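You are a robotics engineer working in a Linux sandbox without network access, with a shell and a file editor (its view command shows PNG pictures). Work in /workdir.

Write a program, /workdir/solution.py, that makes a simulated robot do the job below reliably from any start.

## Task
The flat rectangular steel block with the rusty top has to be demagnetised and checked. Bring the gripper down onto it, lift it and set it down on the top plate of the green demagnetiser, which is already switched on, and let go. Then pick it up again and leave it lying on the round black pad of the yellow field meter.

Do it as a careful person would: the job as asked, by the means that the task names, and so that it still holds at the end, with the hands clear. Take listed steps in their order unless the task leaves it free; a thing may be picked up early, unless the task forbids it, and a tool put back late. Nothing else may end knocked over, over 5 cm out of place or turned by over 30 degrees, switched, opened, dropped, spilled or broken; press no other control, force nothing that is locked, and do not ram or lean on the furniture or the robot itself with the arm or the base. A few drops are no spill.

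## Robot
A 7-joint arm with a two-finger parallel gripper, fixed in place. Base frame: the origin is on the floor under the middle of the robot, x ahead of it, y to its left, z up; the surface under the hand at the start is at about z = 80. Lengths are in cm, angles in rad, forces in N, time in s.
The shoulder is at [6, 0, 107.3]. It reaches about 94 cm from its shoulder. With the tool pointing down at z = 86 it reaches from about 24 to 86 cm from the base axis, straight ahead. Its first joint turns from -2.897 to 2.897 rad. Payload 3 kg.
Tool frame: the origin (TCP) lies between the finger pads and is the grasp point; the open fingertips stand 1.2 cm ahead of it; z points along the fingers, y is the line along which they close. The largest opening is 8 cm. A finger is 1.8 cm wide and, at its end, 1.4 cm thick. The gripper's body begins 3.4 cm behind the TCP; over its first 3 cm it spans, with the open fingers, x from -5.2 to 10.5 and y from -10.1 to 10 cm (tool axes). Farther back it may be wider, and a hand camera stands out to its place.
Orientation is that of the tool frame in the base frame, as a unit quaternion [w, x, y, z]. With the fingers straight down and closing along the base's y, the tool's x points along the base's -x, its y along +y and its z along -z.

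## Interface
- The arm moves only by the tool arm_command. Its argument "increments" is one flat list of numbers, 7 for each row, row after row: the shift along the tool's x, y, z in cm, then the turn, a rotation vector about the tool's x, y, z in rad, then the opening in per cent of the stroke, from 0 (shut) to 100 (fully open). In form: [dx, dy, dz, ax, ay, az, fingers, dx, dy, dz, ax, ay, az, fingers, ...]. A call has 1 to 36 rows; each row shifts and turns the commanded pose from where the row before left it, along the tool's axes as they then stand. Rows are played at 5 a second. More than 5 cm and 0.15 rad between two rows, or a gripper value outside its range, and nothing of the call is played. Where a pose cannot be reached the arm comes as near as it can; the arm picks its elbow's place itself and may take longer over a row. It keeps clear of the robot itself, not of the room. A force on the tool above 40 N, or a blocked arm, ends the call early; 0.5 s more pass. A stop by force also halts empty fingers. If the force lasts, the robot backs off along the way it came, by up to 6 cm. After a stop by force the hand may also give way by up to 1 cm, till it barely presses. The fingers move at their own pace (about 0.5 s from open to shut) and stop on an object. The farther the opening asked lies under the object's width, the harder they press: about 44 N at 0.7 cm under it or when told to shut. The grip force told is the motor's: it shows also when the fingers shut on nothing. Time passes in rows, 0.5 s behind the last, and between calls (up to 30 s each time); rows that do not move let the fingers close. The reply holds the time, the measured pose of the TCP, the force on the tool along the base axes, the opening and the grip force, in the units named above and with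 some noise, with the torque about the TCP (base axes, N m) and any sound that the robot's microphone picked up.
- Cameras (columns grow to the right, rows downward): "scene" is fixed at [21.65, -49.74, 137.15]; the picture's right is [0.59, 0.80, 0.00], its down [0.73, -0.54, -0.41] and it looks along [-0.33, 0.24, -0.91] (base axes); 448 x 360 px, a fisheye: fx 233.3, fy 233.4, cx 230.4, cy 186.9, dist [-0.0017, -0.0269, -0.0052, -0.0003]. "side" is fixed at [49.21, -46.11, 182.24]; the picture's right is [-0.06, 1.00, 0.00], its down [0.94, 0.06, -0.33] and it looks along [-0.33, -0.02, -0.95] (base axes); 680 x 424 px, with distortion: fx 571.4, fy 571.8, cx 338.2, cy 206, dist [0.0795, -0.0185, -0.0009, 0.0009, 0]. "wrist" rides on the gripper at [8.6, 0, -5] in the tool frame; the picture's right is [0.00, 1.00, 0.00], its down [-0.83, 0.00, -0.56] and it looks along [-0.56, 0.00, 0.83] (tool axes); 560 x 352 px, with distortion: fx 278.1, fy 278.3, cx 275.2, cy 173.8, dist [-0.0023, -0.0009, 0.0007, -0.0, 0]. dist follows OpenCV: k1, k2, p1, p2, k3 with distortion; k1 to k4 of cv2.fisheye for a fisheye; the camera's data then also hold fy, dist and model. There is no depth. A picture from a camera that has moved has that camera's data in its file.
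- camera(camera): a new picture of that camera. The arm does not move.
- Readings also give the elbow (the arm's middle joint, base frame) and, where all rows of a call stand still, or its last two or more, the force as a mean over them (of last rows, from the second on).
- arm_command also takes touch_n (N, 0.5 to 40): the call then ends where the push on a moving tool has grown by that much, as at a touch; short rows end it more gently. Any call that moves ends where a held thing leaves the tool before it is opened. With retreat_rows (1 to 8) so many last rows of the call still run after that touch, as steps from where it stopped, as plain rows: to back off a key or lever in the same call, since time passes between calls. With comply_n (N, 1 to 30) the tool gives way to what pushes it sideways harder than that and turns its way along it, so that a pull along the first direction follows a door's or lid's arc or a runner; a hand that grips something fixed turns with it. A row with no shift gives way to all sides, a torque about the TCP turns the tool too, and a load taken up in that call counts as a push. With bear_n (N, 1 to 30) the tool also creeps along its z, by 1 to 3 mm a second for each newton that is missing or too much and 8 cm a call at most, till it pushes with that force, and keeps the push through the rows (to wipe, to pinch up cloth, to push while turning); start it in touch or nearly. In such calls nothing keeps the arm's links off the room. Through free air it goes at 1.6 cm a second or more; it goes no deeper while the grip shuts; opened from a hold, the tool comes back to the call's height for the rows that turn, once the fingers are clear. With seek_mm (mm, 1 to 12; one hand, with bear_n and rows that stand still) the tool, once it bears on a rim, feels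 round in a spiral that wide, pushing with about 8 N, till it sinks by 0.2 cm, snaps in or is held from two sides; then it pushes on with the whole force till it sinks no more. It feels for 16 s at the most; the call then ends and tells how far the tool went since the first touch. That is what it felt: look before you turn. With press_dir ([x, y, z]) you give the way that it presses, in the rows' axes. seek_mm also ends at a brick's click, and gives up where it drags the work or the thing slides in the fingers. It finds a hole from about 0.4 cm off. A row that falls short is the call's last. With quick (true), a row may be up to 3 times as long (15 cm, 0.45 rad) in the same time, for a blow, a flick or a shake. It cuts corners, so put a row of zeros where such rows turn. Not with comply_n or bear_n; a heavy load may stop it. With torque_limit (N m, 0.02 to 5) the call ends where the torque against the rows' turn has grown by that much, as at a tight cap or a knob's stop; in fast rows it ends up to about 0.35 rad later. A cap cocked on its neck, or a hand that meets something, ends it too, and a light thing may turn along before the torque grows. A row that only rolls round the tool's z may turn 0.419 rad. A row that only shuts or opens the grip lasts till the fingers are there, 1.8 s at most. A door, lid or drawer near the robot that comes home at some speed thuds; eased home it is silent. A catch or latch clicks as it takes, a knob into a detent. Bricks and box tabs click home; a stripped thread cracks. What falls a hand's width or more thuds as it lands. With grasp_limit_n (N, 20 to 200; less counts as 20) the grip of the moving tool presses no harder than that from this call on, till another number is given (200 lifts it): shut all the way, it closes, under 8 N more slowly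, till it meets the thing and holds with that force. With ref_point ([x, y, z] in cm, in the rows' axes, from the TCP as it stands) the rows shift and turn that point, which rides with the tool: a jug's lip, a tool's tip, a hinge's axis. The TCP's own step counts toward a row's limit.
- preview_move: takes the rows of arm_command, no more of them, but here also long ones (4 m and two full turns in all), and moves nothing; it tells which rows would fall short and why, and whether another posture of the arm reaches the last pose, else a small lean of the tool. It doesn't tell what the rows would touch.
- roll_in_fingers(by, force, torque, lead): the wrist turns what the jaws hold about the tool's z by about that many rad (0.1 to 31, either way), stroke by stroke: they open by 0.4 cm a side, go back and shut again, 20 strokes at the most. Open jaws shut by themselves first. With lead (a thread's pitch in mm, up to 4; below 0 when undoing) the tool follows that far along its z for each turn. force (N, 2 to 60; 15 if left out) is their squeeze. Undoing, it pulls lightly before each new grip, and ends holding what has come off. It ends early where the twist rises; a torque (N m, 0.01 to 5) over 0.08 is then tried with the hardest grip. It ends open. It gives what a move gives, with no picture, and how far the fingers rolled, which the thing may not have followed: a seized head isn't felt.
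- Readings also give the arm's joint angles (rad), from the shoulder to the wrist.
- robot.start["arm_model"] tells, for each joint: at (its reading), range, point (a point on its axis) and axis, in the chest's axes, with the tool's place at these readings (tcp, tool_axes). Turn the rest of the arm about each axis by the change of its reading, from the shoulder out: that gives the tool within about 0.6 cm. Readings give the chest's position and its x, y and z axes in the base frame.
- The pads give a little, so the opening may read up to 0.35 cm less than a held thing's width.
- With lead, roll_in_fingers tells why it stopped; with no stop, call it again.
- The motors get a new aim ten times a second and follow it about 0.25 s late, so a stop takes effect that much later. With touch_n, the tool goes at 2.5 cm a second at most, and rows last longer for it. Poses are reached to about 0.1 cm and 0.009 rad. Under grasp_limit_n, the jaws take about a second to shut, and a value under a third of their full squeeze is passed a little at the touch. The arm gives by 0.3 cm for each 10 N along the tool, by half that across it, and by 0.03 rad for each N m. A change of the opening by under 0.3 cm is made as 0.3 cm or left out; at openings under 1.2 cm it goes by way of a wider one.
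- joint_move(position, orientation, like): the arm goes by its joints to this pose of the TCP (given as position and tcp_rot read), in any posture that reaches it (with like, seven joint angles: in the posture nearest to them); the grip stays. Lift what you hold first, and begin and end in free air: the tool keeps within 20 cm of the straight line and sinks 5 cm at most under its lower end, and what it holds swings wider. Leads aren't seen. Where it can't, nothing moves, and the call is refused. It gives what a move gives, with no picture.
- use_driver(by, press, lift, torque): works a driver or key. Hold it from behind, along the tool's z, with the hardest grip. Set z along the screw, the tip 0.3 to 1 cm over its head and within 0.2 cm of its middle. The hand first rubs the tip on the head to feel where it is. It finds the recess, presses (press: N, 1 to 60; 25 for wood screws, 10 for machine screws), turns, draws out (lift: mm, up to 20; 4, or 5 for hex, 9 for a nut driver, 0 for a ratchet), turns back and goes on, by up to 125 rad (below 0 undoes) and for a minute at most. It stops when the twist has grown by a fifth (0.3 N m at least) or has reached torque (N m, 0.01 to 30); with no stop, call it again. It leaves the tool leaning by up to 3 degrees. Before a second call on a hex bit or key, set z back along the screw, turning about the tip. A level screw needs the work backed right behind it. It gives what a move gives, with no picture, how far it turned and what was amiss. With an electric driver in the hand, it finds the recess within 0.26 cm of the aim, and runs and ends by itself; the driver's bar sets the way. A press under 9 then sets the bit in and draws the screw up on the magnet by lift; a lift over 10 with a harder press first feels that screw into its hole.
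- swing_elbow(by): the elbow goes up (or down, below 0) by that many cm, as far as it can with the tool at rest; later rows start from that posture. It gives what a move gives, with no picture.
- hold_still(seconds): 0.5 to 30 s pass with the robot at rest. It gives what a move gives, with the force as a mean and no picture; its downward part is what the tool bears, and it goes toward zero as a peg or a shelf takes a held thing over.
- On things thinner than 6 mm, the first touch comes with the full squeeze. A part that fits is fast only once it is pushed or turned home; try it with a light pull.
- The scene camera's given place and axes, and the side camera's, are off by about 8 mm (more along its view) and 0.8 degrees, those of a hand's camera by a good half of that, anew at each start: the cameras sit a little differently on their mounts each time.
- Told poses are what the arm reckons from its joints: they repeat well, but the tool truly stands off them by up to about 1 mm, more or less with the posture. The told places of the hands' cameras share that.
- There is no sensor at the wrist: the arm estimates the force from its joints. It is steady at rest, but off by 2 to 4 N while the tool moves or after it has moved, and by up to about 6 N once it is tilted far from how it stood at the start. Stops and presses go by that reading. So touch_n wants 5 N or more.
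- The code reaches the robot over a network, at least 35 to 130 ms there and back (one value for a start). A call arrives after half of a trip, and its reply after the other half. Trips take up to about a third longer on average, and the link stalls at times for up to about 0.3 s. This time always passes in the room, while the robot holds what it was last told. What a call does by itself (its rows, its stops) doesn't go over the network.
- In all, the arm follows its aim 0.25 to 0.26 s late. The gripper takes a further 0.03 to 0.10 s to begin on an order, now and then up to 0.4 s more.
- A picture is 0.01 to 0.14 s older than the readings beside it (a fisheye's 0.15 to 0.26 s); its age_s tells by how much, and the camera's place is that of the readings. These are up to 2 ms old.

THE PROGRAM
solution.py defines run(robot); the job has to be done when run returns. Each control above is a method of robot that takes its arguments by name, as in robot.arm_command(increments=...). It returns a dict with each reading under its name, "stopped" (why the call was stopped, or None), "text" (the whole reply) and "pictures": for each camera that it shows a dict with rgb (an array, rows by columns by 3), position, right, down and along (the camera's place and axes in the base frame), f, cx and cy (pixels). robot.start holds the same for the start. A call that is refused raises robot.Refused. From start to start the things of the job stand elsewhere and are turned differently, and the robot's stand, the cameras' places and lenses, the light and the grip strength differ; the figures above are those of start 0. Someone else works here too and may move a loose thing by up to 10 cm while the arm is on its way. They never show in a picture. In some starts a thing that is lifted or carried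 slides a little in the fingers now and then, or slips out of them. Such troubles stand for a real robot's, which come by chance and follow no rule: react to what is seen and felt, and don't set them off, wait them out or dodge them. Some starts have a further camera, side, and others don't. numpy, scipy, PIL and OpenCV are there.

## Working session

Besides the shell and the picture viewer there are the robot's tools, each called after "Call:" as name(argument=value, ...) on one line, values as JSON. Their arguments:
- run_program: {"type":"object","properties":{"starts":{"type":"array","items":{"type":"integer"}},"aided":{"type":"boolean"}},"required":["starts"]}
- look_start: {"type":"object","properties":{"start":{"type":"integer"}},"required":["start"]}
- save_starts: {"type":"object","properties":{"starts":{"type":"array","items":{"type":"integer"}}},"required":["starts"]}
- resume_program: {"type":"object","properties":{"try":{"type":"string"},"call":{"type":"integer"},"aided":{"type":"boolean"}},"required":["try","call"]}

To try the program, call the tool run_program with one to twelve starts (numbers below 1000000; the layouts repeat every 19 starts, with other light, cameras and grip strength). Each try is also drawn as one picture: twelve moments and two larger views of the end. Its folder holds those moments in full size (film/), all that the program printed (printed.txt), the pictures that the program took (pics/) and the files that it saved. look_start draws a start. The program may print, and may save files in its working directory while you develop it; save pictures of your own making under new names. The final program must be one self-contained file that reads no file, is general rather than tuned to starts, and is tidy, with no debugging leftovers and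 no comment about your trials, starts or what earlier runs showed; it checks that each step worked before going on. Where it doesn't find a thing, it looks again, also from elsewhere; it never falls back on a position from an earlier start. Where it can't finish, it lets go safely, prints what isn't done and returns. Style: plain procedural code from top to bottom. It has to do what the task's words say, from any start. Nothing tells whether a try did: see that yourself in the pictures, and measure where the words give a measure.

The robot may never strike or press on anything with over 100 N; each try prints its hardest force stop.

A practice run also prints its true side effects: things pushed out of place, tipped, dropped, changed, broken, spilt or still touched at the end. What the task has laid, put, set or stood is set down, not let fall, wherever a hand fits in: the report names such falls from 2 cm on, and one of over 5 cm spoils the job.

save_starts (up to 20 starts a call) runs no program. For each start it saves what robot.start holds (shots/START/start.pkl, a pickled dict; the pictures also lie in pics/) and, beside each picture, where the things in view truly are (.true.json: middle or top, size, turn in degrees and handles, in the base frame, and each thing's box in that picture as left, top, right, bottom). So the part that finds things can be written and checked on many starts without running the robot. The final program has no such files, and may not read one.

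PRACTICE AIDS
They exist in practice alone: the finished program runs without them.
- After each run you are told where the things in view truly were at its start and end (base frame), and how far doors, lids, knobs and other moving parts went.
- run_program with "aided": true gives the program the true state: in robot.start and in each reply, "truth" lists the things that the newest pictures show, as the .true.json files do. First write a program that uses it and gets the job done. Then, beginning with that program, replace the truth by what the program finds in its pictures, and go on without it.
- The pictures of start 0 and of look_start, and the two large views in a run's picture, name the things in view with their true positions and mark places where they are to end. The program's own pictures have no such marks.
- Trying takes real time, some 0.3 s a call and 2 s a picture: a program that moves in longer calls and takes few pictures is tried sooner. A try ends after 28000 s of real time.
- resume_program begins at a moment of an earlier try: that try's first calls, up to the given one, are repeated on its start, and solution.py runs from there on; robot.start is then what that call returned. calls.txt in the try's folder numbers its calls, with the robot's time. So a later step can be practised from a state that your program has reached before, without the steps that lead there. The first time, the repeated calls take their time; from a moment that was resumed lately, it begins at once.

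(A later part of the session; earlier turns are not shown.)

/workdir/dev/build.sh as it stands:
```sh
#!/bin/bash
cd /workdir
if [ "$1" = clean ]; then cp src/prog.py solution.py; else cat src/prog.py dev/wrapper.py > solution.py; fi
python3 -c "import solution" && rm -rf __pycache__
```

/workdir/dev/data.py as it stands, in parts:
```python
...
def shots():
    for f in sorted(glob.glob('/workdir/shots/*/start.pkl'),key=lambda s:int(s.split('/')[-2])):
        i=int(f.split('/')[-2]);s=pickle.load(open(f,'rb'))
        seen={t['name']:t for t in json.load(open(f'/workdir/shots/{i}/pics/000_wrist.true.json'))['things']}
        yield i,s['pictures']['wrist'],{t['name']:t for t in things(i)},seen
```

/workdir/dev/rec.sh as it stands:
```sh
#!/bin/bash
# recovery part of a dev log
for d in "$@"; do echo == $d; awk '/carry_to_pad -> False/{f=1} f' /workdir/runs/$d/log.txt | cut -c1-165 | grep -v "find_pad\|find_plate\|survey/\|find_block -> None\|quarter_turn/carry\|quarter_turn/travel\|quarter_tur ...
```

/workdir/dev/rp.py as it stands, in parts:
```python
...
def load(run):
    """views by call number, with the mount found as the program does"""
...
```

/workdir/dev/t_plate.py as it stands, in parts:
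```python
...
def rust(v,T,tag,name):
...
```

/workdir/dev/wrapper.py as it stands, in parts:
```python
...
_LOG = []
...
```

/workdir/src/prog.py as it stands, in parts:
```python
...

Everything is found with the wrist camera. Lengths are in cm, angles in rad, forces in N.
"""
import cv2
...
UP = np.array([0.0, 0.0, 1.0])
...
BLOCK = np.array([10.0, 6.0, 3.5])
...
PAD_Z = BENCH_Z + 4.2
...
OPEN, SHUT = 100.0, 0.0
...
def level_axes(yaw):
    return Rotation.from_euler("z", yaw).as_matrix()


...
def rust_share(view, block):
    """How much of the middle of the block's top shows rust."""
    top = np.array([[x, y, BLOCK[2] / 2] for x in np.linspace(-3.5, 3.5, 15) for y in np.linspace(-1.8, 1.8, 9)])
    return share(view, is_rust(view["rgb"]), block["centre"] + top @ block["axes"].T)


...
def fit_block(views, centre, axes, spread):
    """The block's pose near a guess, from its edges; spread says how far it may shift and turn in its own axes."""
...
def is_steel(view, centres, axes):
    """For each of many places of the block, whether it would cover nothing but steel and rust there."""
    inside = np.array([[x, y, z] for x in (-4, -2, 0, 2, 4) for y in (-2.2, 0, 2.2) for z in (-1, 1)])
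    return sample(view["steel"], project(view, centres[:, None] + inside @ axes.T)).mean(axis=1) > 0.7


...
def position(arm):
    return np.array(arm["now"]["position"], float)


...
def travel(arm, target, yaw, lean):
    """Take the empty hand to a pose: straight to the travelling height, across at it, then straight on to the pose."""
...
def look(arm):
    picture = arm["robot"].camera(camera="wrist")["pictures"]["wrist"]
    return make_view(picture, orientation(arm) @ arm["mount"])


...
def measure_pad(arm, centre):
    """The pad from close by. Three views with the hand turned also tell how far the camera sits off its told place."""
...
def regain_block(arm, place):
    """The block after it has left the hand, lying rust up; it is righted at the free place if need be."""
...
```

```bash
cd /workdir && N=48 dev/rec.sh 016_start135 016_start132 016_start130
```

```text
== 016_start135
      carry_to_pad -> False
 42 pic look
      TRUE [58.1, -6.7, 81.7] yaw -3.07 tilt 180
      find_tumbled_block -> {centre: [58.15, -6.7, 81.84], yaw: 0.05, score: 0.66, shown: 0.9} up [0.01, 0.04, -1.0]
 50 t107 quarter_turn/close_on/move [58.21, -6.7, 86.2] F[0.0, 1.0, 1.0] gap 8.01/0 stopped in row 18: TOUCH
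      close_on -> False
 51 t108 quarter_turn/let_go/release/set_fingers [58.21, -6.7, 86.21] F[0.0, 1.0, 1.0] gap 8.01/0  
 52 t110 let_go/rise/shift/move [58.18, -6.67, 96.51] F[-1.0, 0.0, 1.0] gap 8.01/0  
 53 pic look
      TRUE [58.1, -6.7, 81.7] yaw -3.07 tilt 180
      find_tumbled_block -> {centre: [57.98, -6.77, 81.94], yaw: 0.06, score: 0.51, shown: 0.8} up [-0.01, 0.03, -1.0]
 61 t149 quarter_turn/close_on/move [57.96, -6.76, 86.21] F[0.0, 1.0, 0.0] gap 8.01/0 stopped in row 18: the force on the tool passed its limit at 40 N (the 
      close_on -> False
 62 t150 quarter_turn/let_go/release/set_fingers [57.96, -6.77, 86.21] F[0.0, 1.0, 0.0] gap 8.01/0  
 63 t152 let_go/rise/shift/move [58.0, -6.77, 96.51] F[-0.0, 1.0, 1.0] gap 8.01/0  
 64 pic look
      TRUE [58.1, -6.7, 81.7] yaw -3.07 tilt 180
      find_tumbled_block -> {centre: [58.04, -5.48, 84.4], yaw: 0.03, score: 0.48, shown: 0.74} up [0.73, -0.19, -0.66]
 72 t201 quarter_turn/close_on/move [58.05, -5.53, 87.71] F[0.0, -0.0, 2.0] gap 8.01/0  
 73 t202 quarter_turn/close_on/set_fingers [58.05, -5.54, 87.72] F[-0.0, -0.0, 2.0] gap 0.00/22  
 74 t204 close_on/release/set_fingers [58.05, -5.54, 87.72] F[-0.0, -0.0, 2.0] gap 8.01/0  
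      close_on -> False
 75 t205 quarter_turn/let_go/release/set_fingers [58.05, -5.54, 87.72] F[-0.0, -0.0, 2.0] gap 8.01/0  
 76 t207 let_go/rise/shift/move [57.97, -5.55, 96.47] F[1.0, 0.0, -0.0] gap 8.01/0  
 77 pic look
      TRUE [58.1, -6.7, 81.7] yaw -3.07 tilt 180
      find_tumbled_block -> {centre: [58.07, -5.35, 84.21], yaw: 0.07, score: 0.48, shown: 0.75} up [0.71, -0.15, -0.69]
 85 t257 quarter_turn/close_on/move [58.05, -5.34, 87.43] F[0.0, 1.0, 1.0] gap 8.01/0  
 86 t258 quarter_turn/close_on/set_fingers [58.05, -5.34, 87.43] F[0.0, 1.0, 1.0] gap 0.00/24  
 87 t260 close_on/release/set_fingers [58.05, -5.34, 87.43] F[0.0, 1.0, 1.0] gap 8.01/0  
      close_on -> False
 88 t261 quarter_turn/let_go/release/set_fingers [58.05, -5.34, 87.43] F[0.0, 1.0, 1.0] gap 8.01/0  
 89 t263 let_go/rise/shift/move [58.03, -5.28, 96.46] F[-0.0, 1.0, -0.0] gap 8.01/0  
 90 pic look
      TRUE [58.1, -6.7, 81.7] yaw -3.07 tilt 180
      find_tumbled_block -> {centre: [58.41, -6.76, 84.0], yaw: 0.0, score: 0.51, shown: 0.73} up [0.74, 0.01, -0.67]
 98 t312 quarter_turn/close_on/move [58.39, -6.77, 86.87] F[0.0, 0.0, 0.0] gap 8.01/0  
 99 t314 quarter_turn/close_on/set_fingers [58.4, -6.78, 86.87] F[0.0, 0.0, 0.0] gap 0.00/24  
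100 t316 close_on/release/set_fingers [58.4, -6.78, 86.87] F[1.0, 0.0, 0.0] gap 7.98/0  
      close_on -> False
101 t317 quarter_turn/let_go/release/set_fingers [58.4, -6.77, 86.87] F[1.0, 0.0, 0.0] gap 7.98/0  
102 t319 let_go/rise/shift/move [58.41, -6.78, 96.51] F[-0.0, 1.0, -0.0] gap 7.98/0  
103 pic look
      TRUE [58.1, -6.7, 81.7] yaw -3.07 tilt 180
      find_tumbled_block -> {centre: [57.75, -6.23, 84.59], yaw: 0.09, score: 0.46, shown: 0.71} up [0.79, -0.18, -0.58]
111 t370 quarter_turn/close_on/move [57.73, -6.27, 88.07] F[0.0, 1.0, 2.0] gap 7.98/0  
112 t371 quarter_turn/close_on/set_fingers [57.72, -6.28, 88.07] F[0.0, 0.0, 2.0] gap 0.00/24  
113 t373 close_on/release/set_fingers [57.72, -6.28, 88.07] F[0.0, 1.0, 2.0] gap 8.01/0  
== 016_start132
      carry_to_pad -> False
 41 pic look
      TRUE [64.1, -1.4, 81.7] yaw 3.02 tilt 180
      find_tumbled_block -> {centre: [63.99, -1.37, 81.92], yaw: 3.02, score: 0.65, shown: 0.99} up [0.0, -0.02, -1.0]
 49 t119 quarter_turn/close_on/move [63.94, -1.39, 82.27] F[0.0, 1.0, -0.0] gap 8.01/0  
 50 t120 quarter_turn/close_on/set_fingers [63.92, -1.36, 82.16] F[-2.0, 1.0, -0.0] gap 6.01/38  
 52 t125 carry/let_go/release/set_fingers [63.96, -1.39, 92.74] F[1.0, 1.0, -2.0] gap 7.96/0  
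 53 t127 let_go/rise/shift/move [63.95, -1.37, 96.52] F[1.0, 1.0, -3.0] gap 7.96/0  
 54 t128 quarter_turn/let_go/release/set_fingers [63.94, -1.37, 96.5] F[1.0, 1.0, -3.0] gap 7.96/0  
 55 t129 let_go/rise/shift/move [63.95, -1.37, 96.51] F[1.0, 1.0, -2.0] gap 7.96/0  
 56 pic look
      TRUE [64.1, -1.5, 81.7] yaw 3.02 tilt 180
      find_tumbled_block -> {centre: [63.97, -1.56, 81.88], yaw: 3.03, score: 0.64, shown: 0.95} up [0.0, 0.01, -1.0]
 64 t171 quarter_turn/close_on/move [63.97, -1.61, 82.21] F[0.0, 1.0, -1.0] gap 7.96/0  
 65 t172 quarter_turn/close_on/set_fingers [63.97, -1.6, 82.22] F[-1.0, -0.0, -2.0] gap 6.01/38  
 68 t190 lower/shift/move [34.38, 50.4, 87.81] F[0.0, 1.0, -17.0] gap 6.01/38  
 69 t196 lower/shift/move [34.35, 50.37, 82.29] F[0.0, -1.0, -17.0] gap 6.01/37 stopped in row 25: TOUCH
 70 t198 quarter_turn/release/set_fingers [34.37, 50.37, 82.28] F[0.0, 0.0, -1.0] gap 8.01/0  
 71 t200 quarter_turn/close_on/move [36.89, 49.13, 81.7] F[-1.0, 1.0, -1.0] gap 8.01/0  
 72 t201 quarter_turn/close_on/set_fingers [36.88, 49.1, 81.71] F[-3.0, -4.0, 9.0] gap 6.01/38  
 73 t204 quarter_turn/tip_over/move [35.24, 49.91, 84.78] F[-0.0, 1.0, -15.0] gap 6.01/38  
 74 t208 quarter_turn/tip_over/move [32.69, 51.29, 88.02] F[2.0, 0.0, -18.0] gap 6.01/38  
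 75 t210 quarter_turn/tip_over/move [30.53, 52.33, 88.17] F[2.0, 1.0, -18.0] gap 6.01/38  
 76 t213 quarter_turn/tip_over/move [28.37, 53.59, 88.57] F[-2.0, -0.0, 0.0] gap 6.01/38  
 77 t216 quarter_turn/release/set_fingers [28.42, 53.38, 88.5] F[1.0, 1.0, -2.0] gap 8.01/0  
 79 pic look
      TRUE [26.7, 54.3, 85.0] yaw 2.01 tilt 90
      find_tumbled_block -> {centre: [26.61, 54.16, 85.14], yaw: -2.16, score: 0.69, shown: 0.85} up [-1.0, -0.01, -0.0]
 87 t263 quarter_turn/close_on/move [26.49, 54.17, 88.15] F[1.0, 1.0, -1.0] gap 8.01/0  
 88 t264 quarter_turn/close_on/set_fingers [26.54, 54.24, 88.26] F[0.0, 4.0, 1.0] gap 6.01/38  
 90 t268 carry/let_go/release/set_fingers [26.62, 54.1, 94.55] F[1.0, 1.0, -2.0] gap 7.96/0  
 91 t269 let_go/rise/shift/move [26.64, 54.07, 96.49] F[2.0, -0.0, -3.0] gap 7.96/0  
 92 t271 quarter_turn/let_go/release/set_fingers [26.63, 54.07, 96.46] F[2.0, -0.0, -3.0] gap 7.96/0  
 93 t272 let_go/rise/shift/move [26.63, 54.07, 96.46] F[2.0, -0.0, -2.0] gap 7.96/0  
 94 pic look
      TRUE [26.9, 54.0, 85.0] yaw -0.12 tilt 90
      find_tumbled_block -> {centre: [26.83, 54.06, 85.23], yaw: 0.84, score: 0.62, shown: 0.78} up [-1.0, 0.02, 0.0]
102 t316 quarter_turn/close_on/move [26.89, 54.1, 88.36] F[1.0, 1.0, -1.0] gap 7.96/0  
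103 t318 quarter_turn/close_on/set_fingers [26.86, 54.08, 88.36] F[1.0, 2.0, -1.0] gap 6.01/38  
106 t330 lower/shift/move [36.89, 49.05, 88.36] F[1.0, 1.0, -18.0] gap 6.01/38 stopped in row 36: TOUCH
107 t334 quarter_turn/tip_over/move [32.9, 51.01, 88.18] F[0.0, -1.0, -17.0] gap 6.01/38  
108 t337 quarter_turn/tip_over/move [29.54, 52.96, 86.28] F[-2.0, 3.0, -2.0] gap 6.01/38  
109 t340 quarter_turn/tip_over/move [28.39, 53.26, 82.48] F[3.0, -0.0, -11.0] gap 6.01/38  
110 t343 quarter_turn/release/set_fingers [28.38, 53.24, 82.71] F[1.0, 1.0, -2.0] gap 8.01/0  
112 pic look
      TRUE [31.9, 51.4, 81.7] yaw 2.65 tilt 0
      find_block -> {centre: [32.4, 51.08, 81.75], yaw: 2.64, score: 0.41, shown: 0.62} up [0.0, 0.0, 1.0]
      TRUE [31.9, 51.4, 81.7] yaw 2.65 tilt 0
== 016_start130
      carry_to_pad -> False
 37 pic look
      TRUE [56.0, -13.6, 81.7] yaw -1.82 tilt 180
      find_tumbled_block -> {centre: [55.88, -13.55, 82.0], yaw: 1.31, score: 0.51, shown: 0.8} up [-0.01, -0.0, -1.0]
 45 t116 quarter_turn/close_on/move [55.8, -13.48, 82.25] F[-1.0, -2.0, -1.0] gap 8.00/0  
 46 t117 quarter_turn/close_on/set_fingers [55.78, -13.46, 82.27] F[2.0, -5.0, -1.0] gap 6.00/28  
 50 t137 lower/shift/move [35.7, 49.48, 87.7] F[0.0, -1.0, -17.0] gap 6.00/28  
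 51 t143 lower/shift/move [35.62, 49.41, 82.28] F[0.0, -1.0, -15.0] gap 6.00/28 stopped in row 25: TOUCH
 52 t144 quarter_turn/release/set_fingers [35.61, 49.46, 82.29] F[-0.0, -1.0, 0.0] gap 8.00/0  
 53 t147 quarter_turn/close_on/move [37.94, 47.82, 81.69] F[-1.0, -0.0, -2.0] gap 8.00/0  
 54 t148 quarter_turn/close_on/set_fingers [37.98, 47.83, 81.72] F[0.0, -3.0, 3.0] gap 6.03/28  
 55 t151 quarter_turn/tip_over/move [36.42, 48.74, 84.9] F[0.0, -2.0, -12.0] gap 6.00/27  
 56 t154 quarter_turn/tip_over/move [33.75, 50.09, 87.99] F[-1.0, -2.0, -13.0] gap 6.00/28  
 57 t156 quarter_turn/tip_over/move [31.77, 51.36, 88.81] F[1.0, -1.0, 2.0] gap 6.00/27  
 58 t158 quarter_turn/tip_over/move [29.23, 52.77, 88.8] F[-6.0, 0.0, 17.0] gap 6.00/27  
 59 t161 quarter_turn/release/set_fingers [29.18, 52.69, 88.85] F[-0.0, -1.0, -1.0] gap 8.00/0  
 61 pic look
      TRUE [28.9, 52.9, 85.0] yaw 2.64 tilt 90
      find_tumbled_block -> {centre: [28.87, 52.98, 84.97], yaw: -2.27, score: 0.75, shown: 0.97} up [1.0, -0.02, 0.0]
 69 t211 quarter_turn/close_on/move [28.92, 53.05, 88.06] F[-1.0, -2.0, -0.0] gap 8.00/0  
 70 t213 quarter_turn/close_on/set_fingers [28.88, 53.0, 88.06] F[-1.0, -2.0, 1.0] gap 6.00/28  
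 73 t225 lower/shift/move [37.94, 47.98, 88.07] F[-1.0, -0.0, -11.0] gap 6.00/28  
 74 t226 lower/shift/move [37.9, 47.93, 88.07] F[-2.0, -1.0, -15.0] gap 6.00/28 stopped in row 3: TOUCH
 75 t229 quarter_turn/tip_over/move [34.2, 50.01, 87.87] F[-0.0, -2.0, -17.0] gap 6.00/27  
 76 t232 quarter_turn/tip_over/move [30.81, 51.85, 85.88] F[-0.0, 1.0, -3.0] gap 6.00/28  
 77 t235 quarter_turn/tip_over/move [29.8, 52.31, 82.59] F[-1.0, -1.0, -7.0] gap 6.00/27  
 78 t237 quarter_turn/release/set_fingers [29.77, 52.25, 82.66] F[-2.0, -2.0, -1.0] gap 8.00/0  
 80 pic look
      TRUE [33.1, 50.5, 81.7] yaw -0.51 tilt 0
      find_block -> {centre: [33.01, 50.34, 81.75], yaw: 2.64, score: 0.59, shown: 0.77} up [0.0, 0.0, 1.0]
      TRUE [33.1, 50.5, 81.7] yaw -0.51 tilt 0
      find_tumbled_block -> {centre: [33.04, 50.45, 81.75], yaw: 2.64, score: 0.75, shown: 0.96} up [-0.0, -0.03, 1.0]
 87 t279 pick_up/hover_over/travel/move [33.06, 50.43, 96.5] F[-1.0, -3.0, -1.0] gap 8.00/0  
 88 pic pick_up/hover_over/spot_block/look
      TRUE [33.1, 50.5, 81.7] yaw -0.51 tilt 0
      find_block -> {centre: [33.0, 50.38, 81.75], yaw: 2.63, score: 0.76, shown: 1.0} up [0.0, 0.0, 1.0]
 89 t282 pick_up/hover_over/move [32.98, 50.45, 88.74] F[-0.0, -1.0, 0.0] gap 8.00/0  
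 90 pic pick_up/hover_over/spot_block/look
      TRUE [33.1, 50.5, 81.7] yaw -0.51 tilt 0
      find_block -> {centre: [32.97, 50.36, 81.75], yaw: 2.64, score: 0.66, shown: 0.96} up [0.0, 0.0, 1.0]
 91 t286 grip/close_on/move [32.98, 50.33, 82.04] F[-0.0, -3.0, -1.0] gap 8.00/0  
 92 t289 grip/close_on/set_fingers [32.96, 50.31, 82.05] F[-2.0, -5.0, 5.0] gap 6.00/28  
 93 pic grip/block_in_hand/look
      TRUE [33.0, 50.3, 81.8] yaw -0.51 tilt 0
      block_in_hand -> {centre: [32.99, 50.11, 81.88], yaw: 2.64, score: 0.46, shown: 0.61} up [0.01, 0.0, 1.0]
 94 t292 pick_up/carry/move [32.93, 50.33, 93.48] F[-1.0, -2.0, -18.0] gap 6.00/28  
 95 t297 carry_to_pad/carry_to_pad/carry/move [39.72, 10.35, 93.49] F[-2.0, 0.0, -17.0] gap 6.00/28  
 96 pic carry_to_pad/carry_to_pad/look
```

```bash
cd /workdir && sed -n 53,57p runs/015_start135/calls.txt | cut -c1-120; cat > dev/fix_side.py <<'E'


def run(robot):
    arm = {"robot": robot, "now": robot.start, "fingers": OPEN, "mount": np.zeros(3), "taken_from": None}
    here = position(arm)
    measure_pad(arm, np.array([42.0, -10.0, PAD_Z]))
    travel(arm, here + [4, 0, 0], 0.0, 0.0)
    print("carry_to_pad -> False")
    _LOG.append("carry_to_pad -> False")
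    print(regain_block(arm, np.array([53.6, 18.4, 81.75])))
E
cat src/prog.py dev/fix_side.py dev/wrapper.py > solution.py && python3 -c "import solution" && rm -rf __pycache__ && echo ok
```

```text
53 128.1 s arm_command
54 128.8 s arm_command
55 130.8 s arm_command
56 130.9 s camera
57 136.3 s arm_command
ok
```

Call:
resume_program(try="015_start135", call=55, aided=true)

```text
start 135: the program ran to its end; ended at 318 s after 56 calls; force stops 0; side effects: field meter was pushed out of place; picture: runs/017_start135/film.png
truly, at the start (base frame, cm): flat steel block middle [53.6, 18.4, 81.7], turned -29.0 degrees; demagnetiser plate top [77.5, -7.0, 88.5], turned -90.0 degrees; field meter pad top [44.0, -10.0, 84.2], turned -90.0 degrees; field meter on key middle [37.9, -13.8, 84.1], slid to -0.0 (shut 0.0, open 0.2); field meter middle [43.0, -10.0, 82.1], turned -90.0 degrees; gauge zero button middle [43.1, -45.2, 109.3], slid to -0.0 (shut 0.0, open 0.4); steel bush middle [55.5, -8.5, 83.0], turned -84.0 degrees; gauge probe middle [46.5, -47.0, 105.5], slid to 0.0 (shut 0.0, open 10.5); steel bush middle [59.0, -0.5, 82.5], turned -92.0 degrees; steel bush middle [55.5, 7.5, 82.0], turned -100.0 degrees; bench light switch middle [70.9, -31.0, 129.0], turned to -22.0 degrees (shut -22.0, open 22.0); gauge lever middle [41.0, -52.4, 115.7], turned to 0.0 degrees (shut 0.0, open 70.0); height gauge middle [49.0, -47.0, 104.7], turned -90.0 degrees
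truly, at the end (base frame, cm): flat steel block middle [53.3, 19.3, 81.7], turned -69.0 degrees; demagnetiser plate top [77.5, -7.0, 88.5], turned -90.0 degrees; field meter pad top [36.9, -11.2, 84.2], turned -99.0 degrees; tare key middle [64.1, 20.6, 85.0], slid to -0.0 (shut 0.0, open 0.2); steel bush middle [52.2, 4.3, 82.0], turned -94.0 degrees; flanged stub middle [55.5, 39.0, 82.2], turned -90.0 degrees; grease tin middle [67.9, 9.5, 81.7], turned -89.0 degrees; steel bush middle [59.0, -0.5, 82.5], turned -92.0 degrees; steel bush middle [51.2, -8.7, 83.0], turned -72.0 degrees; parts scale middle [77.1, 27.9, 83.4], turned -90.0 degrees; field meter middle [36.0, -11.1, 82.1], turned -99.0 degrees; demagnetiser switch middle [68.9, -14.4, 84.4], turned to 22.0 degrees (shut -22.0, open 22.0); wire brush middle [67.3, -11.9, 82.0], turned -81.0 degrees
truly, parts that move: field meter on key slides from 0 (shut) to 2 (open) mm: -0 at the start, -0 to -0 on the way, -0 at the end; gauge zero button slides from 0 (shut) to 4 (open) mm: -0 at the start, -0 to -0 on the way, -0 at the end; gauge probe slides from 0 (shut) to 105 (open) mm: 0 at the start, 0 to 0 on the way, 0 at the end; bench light switch turns from -22 (shut) to 22 (open) degrees: -22 at the start, -22 to -22 on the way, -22 at the end; gauge lever turns from 0 (shut) to 70 (open) degrees: 0 at the start, 0 to 0 on the way, 0 at the end; demagnetiser switch turns from -22 (shut) to 22 (open) degrees: 22 at the start, 22 to 22 on the way, 22 at the end; tare key slides from 0 (shut) to 2 (open) mm: -0 at the start, -0 to -0 on the way, -0 at the end; spray bottle trigger turns from 0 (shut) to 20 (open) degrees: -0 at the start, -0 to -0 on the way, -0 at the end
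carry_to_pad -> False
{'centre': array([53.28984688, 19.18396061, 81.81697223]), 'axes': array([[-0.34096215, -0.93995854, -0.01492507],
       [ 0.93992767, -0.34114801,  0.01240984],
       [-0.0167564 , -0.0097972 ,  0.9998116 ]]), 'yaw': np.float64(1.9187874481302343), 'score': np.float64(0.7267397966303027), 'shown': np.float64(0.9905517872523033)}
```

```bash
cd /workdir && cp src/prog.py dev/prog_v4.py && awk 'length>120{print FILENAME": "FNR": "length": "$0}' src/prog.py; python3 -m pyflakes src/prog.py 2>&1 | head; python3 - <<'E'
import re
s=open('/workdir/src/prog.py').read()
for n in re.findall(r'^def (\w+)',s,re.M)+re.findall(r'^([A-Z_]+) =',s,re.M):
    c=len(re.findall(r'\b'+n+r'\b',s))
    if c<2: print('unused',n)
E
wc -l src/prog.py
```

```text
src/prog.py: 192: 121:     """The plate, told by the brown strip between steel flanks over a green front; its yaw points away from the robot."""
src/prog.py: 234: 123:     joined = cv2.morphologyEx(rust.astype(np.uint8), cv2.MORPH_CLOSE, cv2.getStructuringElement(cv2.MORPH_ELLIPSE, (7, 7)))
src/prog.py: 283: 125:         draws = np.concatenate([best, best[random.integers(len(best), size=count)] + width * random.normal(size=(count, 6))])
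src/prog.py: 300: 128:             block = fit_block([view], patch["centre"] - BLOCK[2] / 2 * UP, level_axes(patch["yaw"]), [0.6, 0.35, 0, 0, 0, 0.06])
src/prog.py: 328: 134:     fits = [fit for fit in fits if fit["shown"] > 0.7 and sum(is_steel(view, fit["centre"][None], fit["axes"]) for view in rough) > 1]
src/prog.py: 332: 136:     facing, view = max((((view["eye"] - block["centre"]) @ block["axes"][:, 2], view) for view in views), key=lambda pair: abs(pair[0]))
src/prog.py: 383: 122:         rows.append([*(next_point - point) @ axes, *Rotation.from_matrix(axes.T @ next_axes).as_rotvec(), arm["fingers"]])
src/prog.py: 521: 129:         if np.linalg.norm(position(arm) - hover) < 0.7 and np.linalg.norm(block["centre"] - centre) < 0.5 and abs(turned) < 0.06:
src/prog.py: 535: 122:     """Go gently to a point and shut the fingers; tells whether they hold a thing of that width. If not, they end open."""
python3.13: No module named pyflakes
778 src/prog.py
```

```bash
cd /workdir && python3 - <<'E'
import pickle,glob,collections,numpy as np
c=collections.Counter(); fs=[]
items=[(f,pickle.load(open(f,'rb'))) for f in glob.glob('shots/*/start.pkl')]
for f in glob.glob('runs/0{08,09,10}_*/rec.pkl'.replace('{08,09,10}','[01][089]')):
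    items.append((f,pickle.load(open(f,'rb'))[0]))
for f,s in items:
    w=s['pictures']['wrist']
    c[(w['rgb'].shape,w.get('model'),len(w.get('dist',[])))]+=1; fs.append(w['f'])
print(len(items),c,min(fs),max(fs))
print(collections.Counter((k,s['pictures'][k].get('model')) for f,s in items for k in s['pictures']))
E
```

```text
68 Counter({((352, 560, 3), 'radial', 5): 68}) 278.1 278.1
Counter({('scene', 'fisheye'): 68, ('wrist', 'radial'): 68, ('side', 'radial'): 68})
```

```bash
cd /workdir && python3 - <<'E'
p='src/prog.py'; s=open(p).read()
def rep(a,b):
    global s
    assert s.count(a)==1,(s.count(a),a)
    s=s.replace(a,b)
rep('''    """The plate, told by the brown strip between steel flanks over a green front; its yaw points away from the robot."""''',
    '''    """The plate, told by its brown strip, steel flanks and green front; its yaw points away from the robot."""''')
rep('''    joined = cv2.morphologyEx(rust.astype(np.uint8), cv2.MORPH_CLOSE, cv2.getStructuringElement(cv2.MORPH_ELLIPSE, (7, 7)))
''','''    disc = cv2.getStructuringElement(cv2.MORPH_ELLIPSE, (7, 7))
    joined = cv2.morphologyEx(rust.astype(np.uint8), cv2.MORPH_CLOSE, disc)
''')
rep('''        draws = np.concatenate([best, best[random.integers(len(best), size=count)] + width * random.normal(size=(count, 6))])
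''','''        parents = best[random.integers(len(best), size=count)]
        draws = np.concatenate([best, parents + width * random.normal(size=(count, 6))])
''')
rep('''            block = fit_block([view], patch["centre"] - BLOCK[2] / 2 * UP, level_axes(patch["yaw"]), [0.6, 0.35, 0, 0, 0, 0.06])
''','''            centre = patch["centre"] - BLOCK[2] / 2 * UP
            block = fit_block([view], centre, level_axes(patch["yaw"]), [0.6, 0.35, 0, 0, 0, 0.06])
''')
rep('''    fits = [fit for fit in fits if fit["shown"] > 0.7 and sum(is_steel(view, fit["centre"][None], fit["axes"]) for view in rough) > 1]
''','''    fits = [fit for fit in fits
            if fit["shown"] > 0.7 and sum(is_steel(view, fit["centre"][None], fit["axes"]) for view in rough) > 1]
''')
rep('''    facing, view = max((((view["eye"] - block["centre"]) @ block["axes"][:, 2], view) for view in views), key=lambda pair: abs(pair[0]))
    block["axes"] = block["axes"] * [1, np.sign(facing), np.sign(facing)]
    if rust_share(view, block) < 0.2:
        block["axes"] = block["axes"] * [1, -1, -1]
''','''    # The rust is on the broad face that shows best, or else on the one opposite.
    facings = [(view["eye"] - block["centre"]) @ block["axes"][:, 2] for view in views]
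    best = np.argmax(np.abs(facings))
    if facings[best] < 0:
        block["axes"] = block["axes"] * [1, -1, -1]
    if rust_share(views[best], block) < 0.2:
        block["axes"] = block["axes"] * [1, -1, -1]
''')
rep('''        rows.append([*(next_point - point) @ axes, *Rotation.from_matrix(axes.T @ next_axes).as_rotvec(), arm["fingers"]])
''','''        twist = Rotation.from_matrix(axes.T @ next_axes).as_rotvec()
        rows.append([*(next_point - point) @ axes, *twist, arm["fingers"]])
''')
rep('''        if np.linalg.norm(position(arm) - hover) < 0.7 and np.linalg.norm(block["centre"] - centre) < 0.5 and abs(turned) < 0.06:
''','''        steady = np.linalg.norm(block["centre"] - centre) < 0.5 and abs(turned) < 0.06
        if steady and np.linalg.norm(position(arm) - hover) < 0.7:
''')
rep('''    """Go gently to a point and shut the fingers; tells whether they hold a thing of that width. If not, they end open."""''',
    '''    """Go gently to a point and shut the fingers; tells whether they hold a thing so wide, and else opens them."""''')
rep('''Everything is found with the wrist camera. Lengths are in cm, angles in rad, forces in N.
''','''Everything is found with the wrist camera, and each step is checked by sight and touch before the next begins.
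A block that slips out of the fingers is found again, and turned rust up if it has tumbled.
Lengths are in cm, angles in rad, forces in N.
''')
open(p,'w').write(s)
E
awk 'length>120{print FNR": "length}' src/prog.py; sed -n 535,790p src/prog.py
```

```text
def block_in_hand(arm):
    """The held block's pose as the camera sees it."""
    centre, axes = position(arm) - GRIP_ABOVE * UP, level_axes(attitude(arm)[0])
    return fit_block([look(arm)], centre, axes, [0.6, 0.1, 0.5, 0, 0.12, 0.01])


# Handling the block

def close_on(arm, target, yaw, lean, width):
    """Go gently to a point and shut the fingers; tells whether they hold a thing so wide, and else opens them."""
    move(arm, target, yaw, lean, step=0.7, touch_n=8)
    if position(arm)[2] > target[2] + 1.4:
        return False
    set_fingers(arm, SHUT, SHUT, SHUT)
    arm["taken_from"] = (position(arm), yaw, lean)
    if abs(arm["now"]["finger_gap"] - width) < 0.4:
        return True
    release(arm)
    return False


def grip(arm, block, yaw, lean):
    """Go down round the block and shut the fingers; tells whether they hold it across its middle."""
    target = block["centre"] + GRIP_ABOVE * UP
    for _ in range(3):
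        if not close_on(arm, target, yaw, lean, BLOCK[1]):
            break
        off_middle = (block_in_hand(arm)["centre"] - position(arm)) @ heading(yaw)
        if abs(off_middle) < 0.6:
            return True
        release(arm)
        target = position(arm) + off_middle * heading(yaw)
    return False


def pick_up(arm, block, goal):
    """Grip the block and lift it; tells whether it hangs in the fingers."""
    for other_way in (False, False, True, False, True):
        block, yaw, lean = hover_over(arm, block, goal, other_way)
        if grip(arm, block, yaw, lean):
            return carry(arm, at_height(position(arm), max(CARRY_Z, position(arm)[2] + 2.5)), yaw, step=1.5)
        rise(arm)
        block = spot_block(arm)
    raise RuntimeError("the block could not be gripped")


def carry(arm, target, yaw, step=2.5):
    """Take the block to a point; tells whether it got there. If not, the hand ends open and clear."""
    arrived = move(arm, target, yaw, arm["taken_from"][2], step)
    if arrived and holding(arm):
        return True
    let_go(arm)
    return False


def lower(arm, z):
    """Lower the block until something bears it, no farther than onto height z; tells whether that was felt."""
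    shift(arm, at_height(position(arm), z + 1.2), step=0.25, touch_n=10)
    return bool(arm["now"]["stopped"]) and holding(arm)


def let_go(arm):
    """Put the block, if it is still held, back where it was taken from, and leave the hand open and clear."""
    if holding(arm) and arm["taken_from"]:
        point, yaw, lean = arm["taken_from"]
        shift(arm, at_height(position(arm), CARRY_Z), step=2.5)
        for target in (at_height(point, CARRY_Z), point + 2 * UP):
            if holding(arm):
                move(arm, target, yaw, lean, step=2.5)
        if holding(arm):
            lower(arm, BENCH_Z)
    release(arm)
    rise(arm)


def above(arm, goal):
    """The place for the tool that has the block, however it has slid in the fingers, just over the goal's middle."""
    held = block_in_hand(arm)
    return goal["centre"] + position(arm) - held["centre"] + (half_height(held["axes"]) + 2.5) * UP


def in_front_of(plate):
    return at_height(plate["centre"] - 20 * heading(plate["yaw"]), CARRY_Z)


def carry_to_plate(arm, plate):
    """Bring the block over the plate from its front, and see that the plate is still there."""
    if gap_between(position(arm), plate["centre"]) > 20 and not carry(arm, in_front_of(plate), plate["yaw"]):
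        return False
    if not carry(arm, above(arm, plate), plate["yaw"]):
        return False
    if plate_in_place(look(arm), plate):
        return True
    let_go(arm)
    plate.update(measure_plate(arm, plate))
    return False


def carry_to_pad(arm, plate, pad):
    """Draw the block off the plate and bring it over the pad, which is looked at again on the way.

    The block comes to lie across the meter, well away from the key in its corner.
    """
    if gap_between(position(arm), plate["centre"]) < 20 and not carry(arm, in_front_of(plate), plate["yaw"]):
        return False
    yaw = plate["yaw"] + np.pi / 2
    for ahead in (2.0, 2.0, 8.0, -4.0):
        if not carry(arm, at_height(pad["centre"] + ahead * heading(yaw), CARRY_Z), yaw):
            return False
        seen = find_pad(look(arm))
        if seen:
            moved = gap_between(seen["centre"], pad["centre"])
            pad.update(seen)
            if moved < 0.5:
                return carry(arm, above(arm, pad), yaw)
    let_go(arm)
    pad.update(measure_pad(arm, pad["centre"]))
    return False


def set_down(arm, goal):
    """Set the block down and let go; tells whether it was borne at the goal's height."""
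    z = goal["centre"][2]
    borne = lower(arm, z)
    if borne and position(arm)[2] > z + BLOCK[2]:  # it hangs askew: a light push swings it level between the pads
        shift(arm, at_height(position(arm), z + BLOCK[2] - 0.5), step=0.25, touch_n=20)
    if not borne or position(arm)[2] > z + BLOCK[2] + 1.2:
        let_go(arm)
        return False
    release(arm)
    rise(arm)
    return True


def lies_on(block, goal, leeway):
    underside = block["centre"] - BLOCK[2] / 2 * UP
    return gap_between(underside, goal["centre"]) < leeway and abs(underside[2] - goal["centre"][2]) < 1


# Righting a block that has slipped out and tumbled

def survey(arm, near):
    """Look at the bench round a point from three sides for the block in any pose."""
    for back in (5.0, 12.0):
        stand, views = at_height(near - back * heading(azimuth(near)), TRAVEL_Z), []
        for turn in (-0.8, 0.0, 0.8):
            travel(arm, stand, azimuth(near) + turn, lean_to_reach(stand))
            views.append(look(arm))
        block = find_tumbled_block(views, stand)
        if block:
            return block
    return None


def tip_over(arm, edge, yaw, stages):
    """Tip the block about its edge on the bench, letting it swivel between the pads.

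    Each stage gives the angle tipped so far and the tool's lean, in degrees.
    """
    spoke = position(arm) - edge
    for angle, lean in np.radians(stages):
        if holding(arm):
            turn = Rotation.from_rotvec(angle * heading(yaw + np.pi / 2))
            move(arm, edge + turn.apply(spoke), yaw, lean, step=0.5, touch_n=30)


def quarter_turn(arm, block, place):
    """Take the tumbled block to a free place. There stand it on end or, if it stands already, lay it down rust up."""
    centre, axes = block["centre"], block["axes"]
    on_end = abs(axes[2, 0]) > 0.7
    across, upright = (2, 1) if abs(axes[2, 1]) > 0.7 else (1, 2)
    yaw = azimuth(centre) + wrap(np.arctan2(-axes[0, across], axes[1, across]) - azimuth(centre), np.pi)
    if on_end and axes[:, 2] @ heading(yaw) > 0:
        yaw += np.pi
    point, lean = centre + max(half_height(axes) - 2, GRIP_ABOVE) * UP, lean_to_reach(centre)
    travel(arm, at_height(point, TRAVEL_Z), yaw, lean)
    new_yaw = azimuth(place) + np.pi / 2
    ahead = heading(new_yaw)
    start = at_height(place - (5 if on_end else 2) * ahead, BENCH_Z)
    if not (close_on(arm, point, yaw, lean, BLOCK[across]) and carry(arm, at_height(point, TRAVEL_Z), yaw, step=1.5)
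            and carry(arm, at_height(start, TRAVEL_Z), new_yaw) and lower(arm, BENCH_Z)):
        let_go(arm)
        return
    if on_end:
        tip_over(arm, start + BLOCK[2] / 2 * ahead, new_yaw, [(30, -40), (60, -25), (82, 0)])
    else:
        release(arm)
        if close_on(arm, start - 3 * ahead + (BLOCK[upright] - 1.8) * UP, new_yaw, 0.0, BLOCK[across]):
            tip_over(arm, start + BLOCK[0] / 2 * ahead, new_yaw, [(28, 12), (55, 25), (72, 3), (88, -20)])
    release(arm)
    rise(arm)


def regain_block(arm, place):
    """The block after it has left the hand, lying rust up; it is righted at the free place if need be."""
    for _ in range(TRIES):
        here = position(arm)
        block = find_block(look(arm))
        if block and block["shown"] > 0.8:
            return block
        block = survey(arm, here)
        if not block:
            return spot_block(arm)
        if block["axes"][2, 2] > 0.8:
            return block
        quarter_turn(arm, block, place)
    raise RuntimeError("the block could not be laid rust up again")


# The job

def do_job(arm, steps):
    """Do the steps, striking each off once it is seen to have worked. After a slip or a miss the step begins again."""
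    rough = search(arm, {"pad": find_pad, "plate": find_plate, "block": find_block}, position(arm))
    pad = measure_pad(arm, rough["pad"]["centre"])
    plate = measure_plate(arm, rough["plate"])
    travel(arm, at_height(in_front_of(plate), TRAVEL_Z), plate["yaw"], 0.0)
    block = rough["block"]
    first_place = block["centre"]

    for _ in range(TRIES):
        placed = pick_up(arm, block, plate) and carry_to_plate(arm, plate) and set_down(arm, plate)
        block = spot_block(arm) if placed else regain_block(arm, first_place)
        if placed and lies_on(block, plate, 2.5):
            break
    else:
        raise RuntimeError("every try at the demagnetiser failed")
    print("Done:", steps.pop(0))

    for _ in range(TRIES):
        placed = pick_up(arm, block, pad) and carry_to_pad(arm, plate, pad) and set_down(arm, pad)
        block = spot_block(arm) if placed else regain_block(arm, first_place)
        if placed and lies_on(block, find_pad(look(arm)) or pad, 1.5):
            break
    else:
        raise RuntimeError("every try at the field meter failed")
    shift(arm, position(arm) + 8 * UP)
    print("Done:", steps.pop(0))


def run(robot):
    arm = {"robot": robot, "now": robot.start, "fingers": OPEN,
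           "mount": np.zeros(3),  # how far the wrist camera sits off its told place, in the tool's axes
           "taken_from": None}  # the tool's point, yaw and lean at the last grip
    steps = ["set the block on the demagnetiser and let go", "leave the block on the field meter's pad"]
    try:
        do_job(arm, steps)
    except (RuntimeError, robot.Refused) as trouble:
        print(f"Stopped: {trouble}. Not done: {'; '.join(steps)}.")
        if arm["fingers"] == SHUT:
            let_go(arm)
        elif position(arm)[2] < TRAVEL_Z - 1:
            rise(arm)
```

```bash
cd /workdir && grep -h "left the tool" runs/0{05,07,08,09,10,15,16}_*/log.txt | cut -c1-130
```

```text
move to [67.5 -7.  93. ] 60.8 [87.57, -6.93, 93.36] F [-0.4, -0.6, 0.5] T [0.03, -0.04, 0.01] 0.0 19.4 [0.04, 1.004, -0.243, 0.929
move to [41.1 32.5 93. ] 35.5 [41.11, 32.48, 92.83] F [-0.9, 2.0, 0.0] T [-0.16, 0.01, -0.06] 0.0 25.2 [0.164, -0.014, 0.572, 2.53
move to [67.5  3.  93. ] 75.2 [70.46, 2.92, 93.05] F [-2.3, -0.1, 1.3] T [0.06, -0.19, -0.17] 0.0 24.1 [-0.045, 0.387, 0.094, 1.97
 35 t61 pick_up/carry/move [46.36, 13.28, 92.07] F[-1.0, -0.0, 0.0] gap 0.00/21 stopped in row 9: the held thing left the tool; th
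 44 t76 pick_up/carry/move [46.36, 13.61, 91.75] F[0.0, 0.0, 1.0] gap 0.00/20 stopped in row 9: the held thing left the tool; the 
 26 t44 pick_up/carry/move [46.73, 51.5, 88.62] F[1.0, -1.0, 0.0] gap 0.00/17 stopped in row 7: the held thing left the tool; the 
 35 t59 pick_up/carry/move [46.8, 51.4, 89.62] F[-2.0, -1.0, 0.0] gap 0.00/16 stopped in row 7: the held thing left the tool; the 
 58 t101 pick_up/carry/move [82.36, -1.8, 93.68] F[-0.0, 0.0, 0.0] gap 0.00/17 stopped in row 6: the held thing left the tool; the
 37 t71 carry_to_pad/carry/move [69.85, 3.03, 93.63] F[1.0, -0.0, -0.0] gap 0.00/22 stopped in row 9: the held thing left the tool
 65 t123 pick_up/carry/move [71.11, 3.06, 93.59] F[0.0, 1.0, 1.0] gap 0.00/22 stopped in row 11: the held thing left the tool; the
 74 t137 pick_up/carry/move [71.34, 2.5, 89.75] F[-1.0, 0.0, 0.0] gap 0.00/24 stopped in row 7: the held thing left the tool; the 
 83 t154 pick_up/carry/move [71.25, 2.43, 93.64] F[-1.0, -0.0, 0.0] gap 0.00/22 stopped in row 11: the held thing left the tool; t
 27 t47 pick_up/carry/move [50.7, 55.83, 89.1] F[1.0, -1.0, -2.0] gap 0.00/24 stopped in row 7: the held thing left the tool; the 
 37 t64 carry_to_plate/carry/move [58.31, 46.13, 93.61] F[1.0, -1.0, -2.0] gap 0.00/25 stopped in row 7: the held thing left the t
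 63 t113 carry_to_pad/carry/move [76.98, -1.87, 93.57] F[0.0, -1.0, 0.0] gap 0.00/26 stopped in row 7: the held thing left the too
 43 t73 pick_up/carry/move [87.24, -6.98, 93.52] F[2.0, -1.0, 0.0] gap 0.00/15 stopped in row 5: the held thing left the tool; the
 39 t66 pick_up/carry/move [77.46, -7.14, 93.57] F[-0.0, 2.0, 1.0] gap 0.85/1 stopped in row 6: the held thing left the tool; the 
 22 t38 pick_up/carry/move [36.88, 38.34, 90.03] F[1.0, 2.0, -1.0] gap 0.00/21 stopped in row 8: the held thing left the tool; the
 43 t76 pick_up/carry/move [82.1, -1.94, 93.5] F[-0.0, -2.0, 0.0] gap 0.00/18 stopped in row 5: the held thing left the tool; the 
 53 t92 carry_to_pad/carry/move [70.75, -2.05, 93.62] F[-2.0, -0.0, -1.0] gap 0.00/17 stopped in row 7: the held thing left the to
 70 t193 pick_up/carry/move [37.1, 41.61, 91.45] F[-1.0, -0.0, -0.0] gap 0.00/31 stopped in row 9: the held thing left the tool; t
 67 t176 set_right/tip_over/move [26.69, 54.13, 82.4] F[-1.0, 0.0, -5.0] gap 5.21/18 stopped in row 9: the held thing left the too
 51 t123 quarter_turn/carry/move [63.96, -1.38, 92.74] F[1.0, 1.0, -2.0] gap 0.00/29 stopped in row 9: the held thing left the too
 89 t266 quarter_turn/carry/move [26.63, 54.09, 94.54] F[1.0, 1.0, -2.0] gap 0.00/29 stopped in row 7: the held thing left the too
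```

```bash
cd /workdir && dev/build.sh clean && cmp src/prog.py solution.py && grep -n "truth\|open(\|pickle" solution.py
```

```text
(no output)
```

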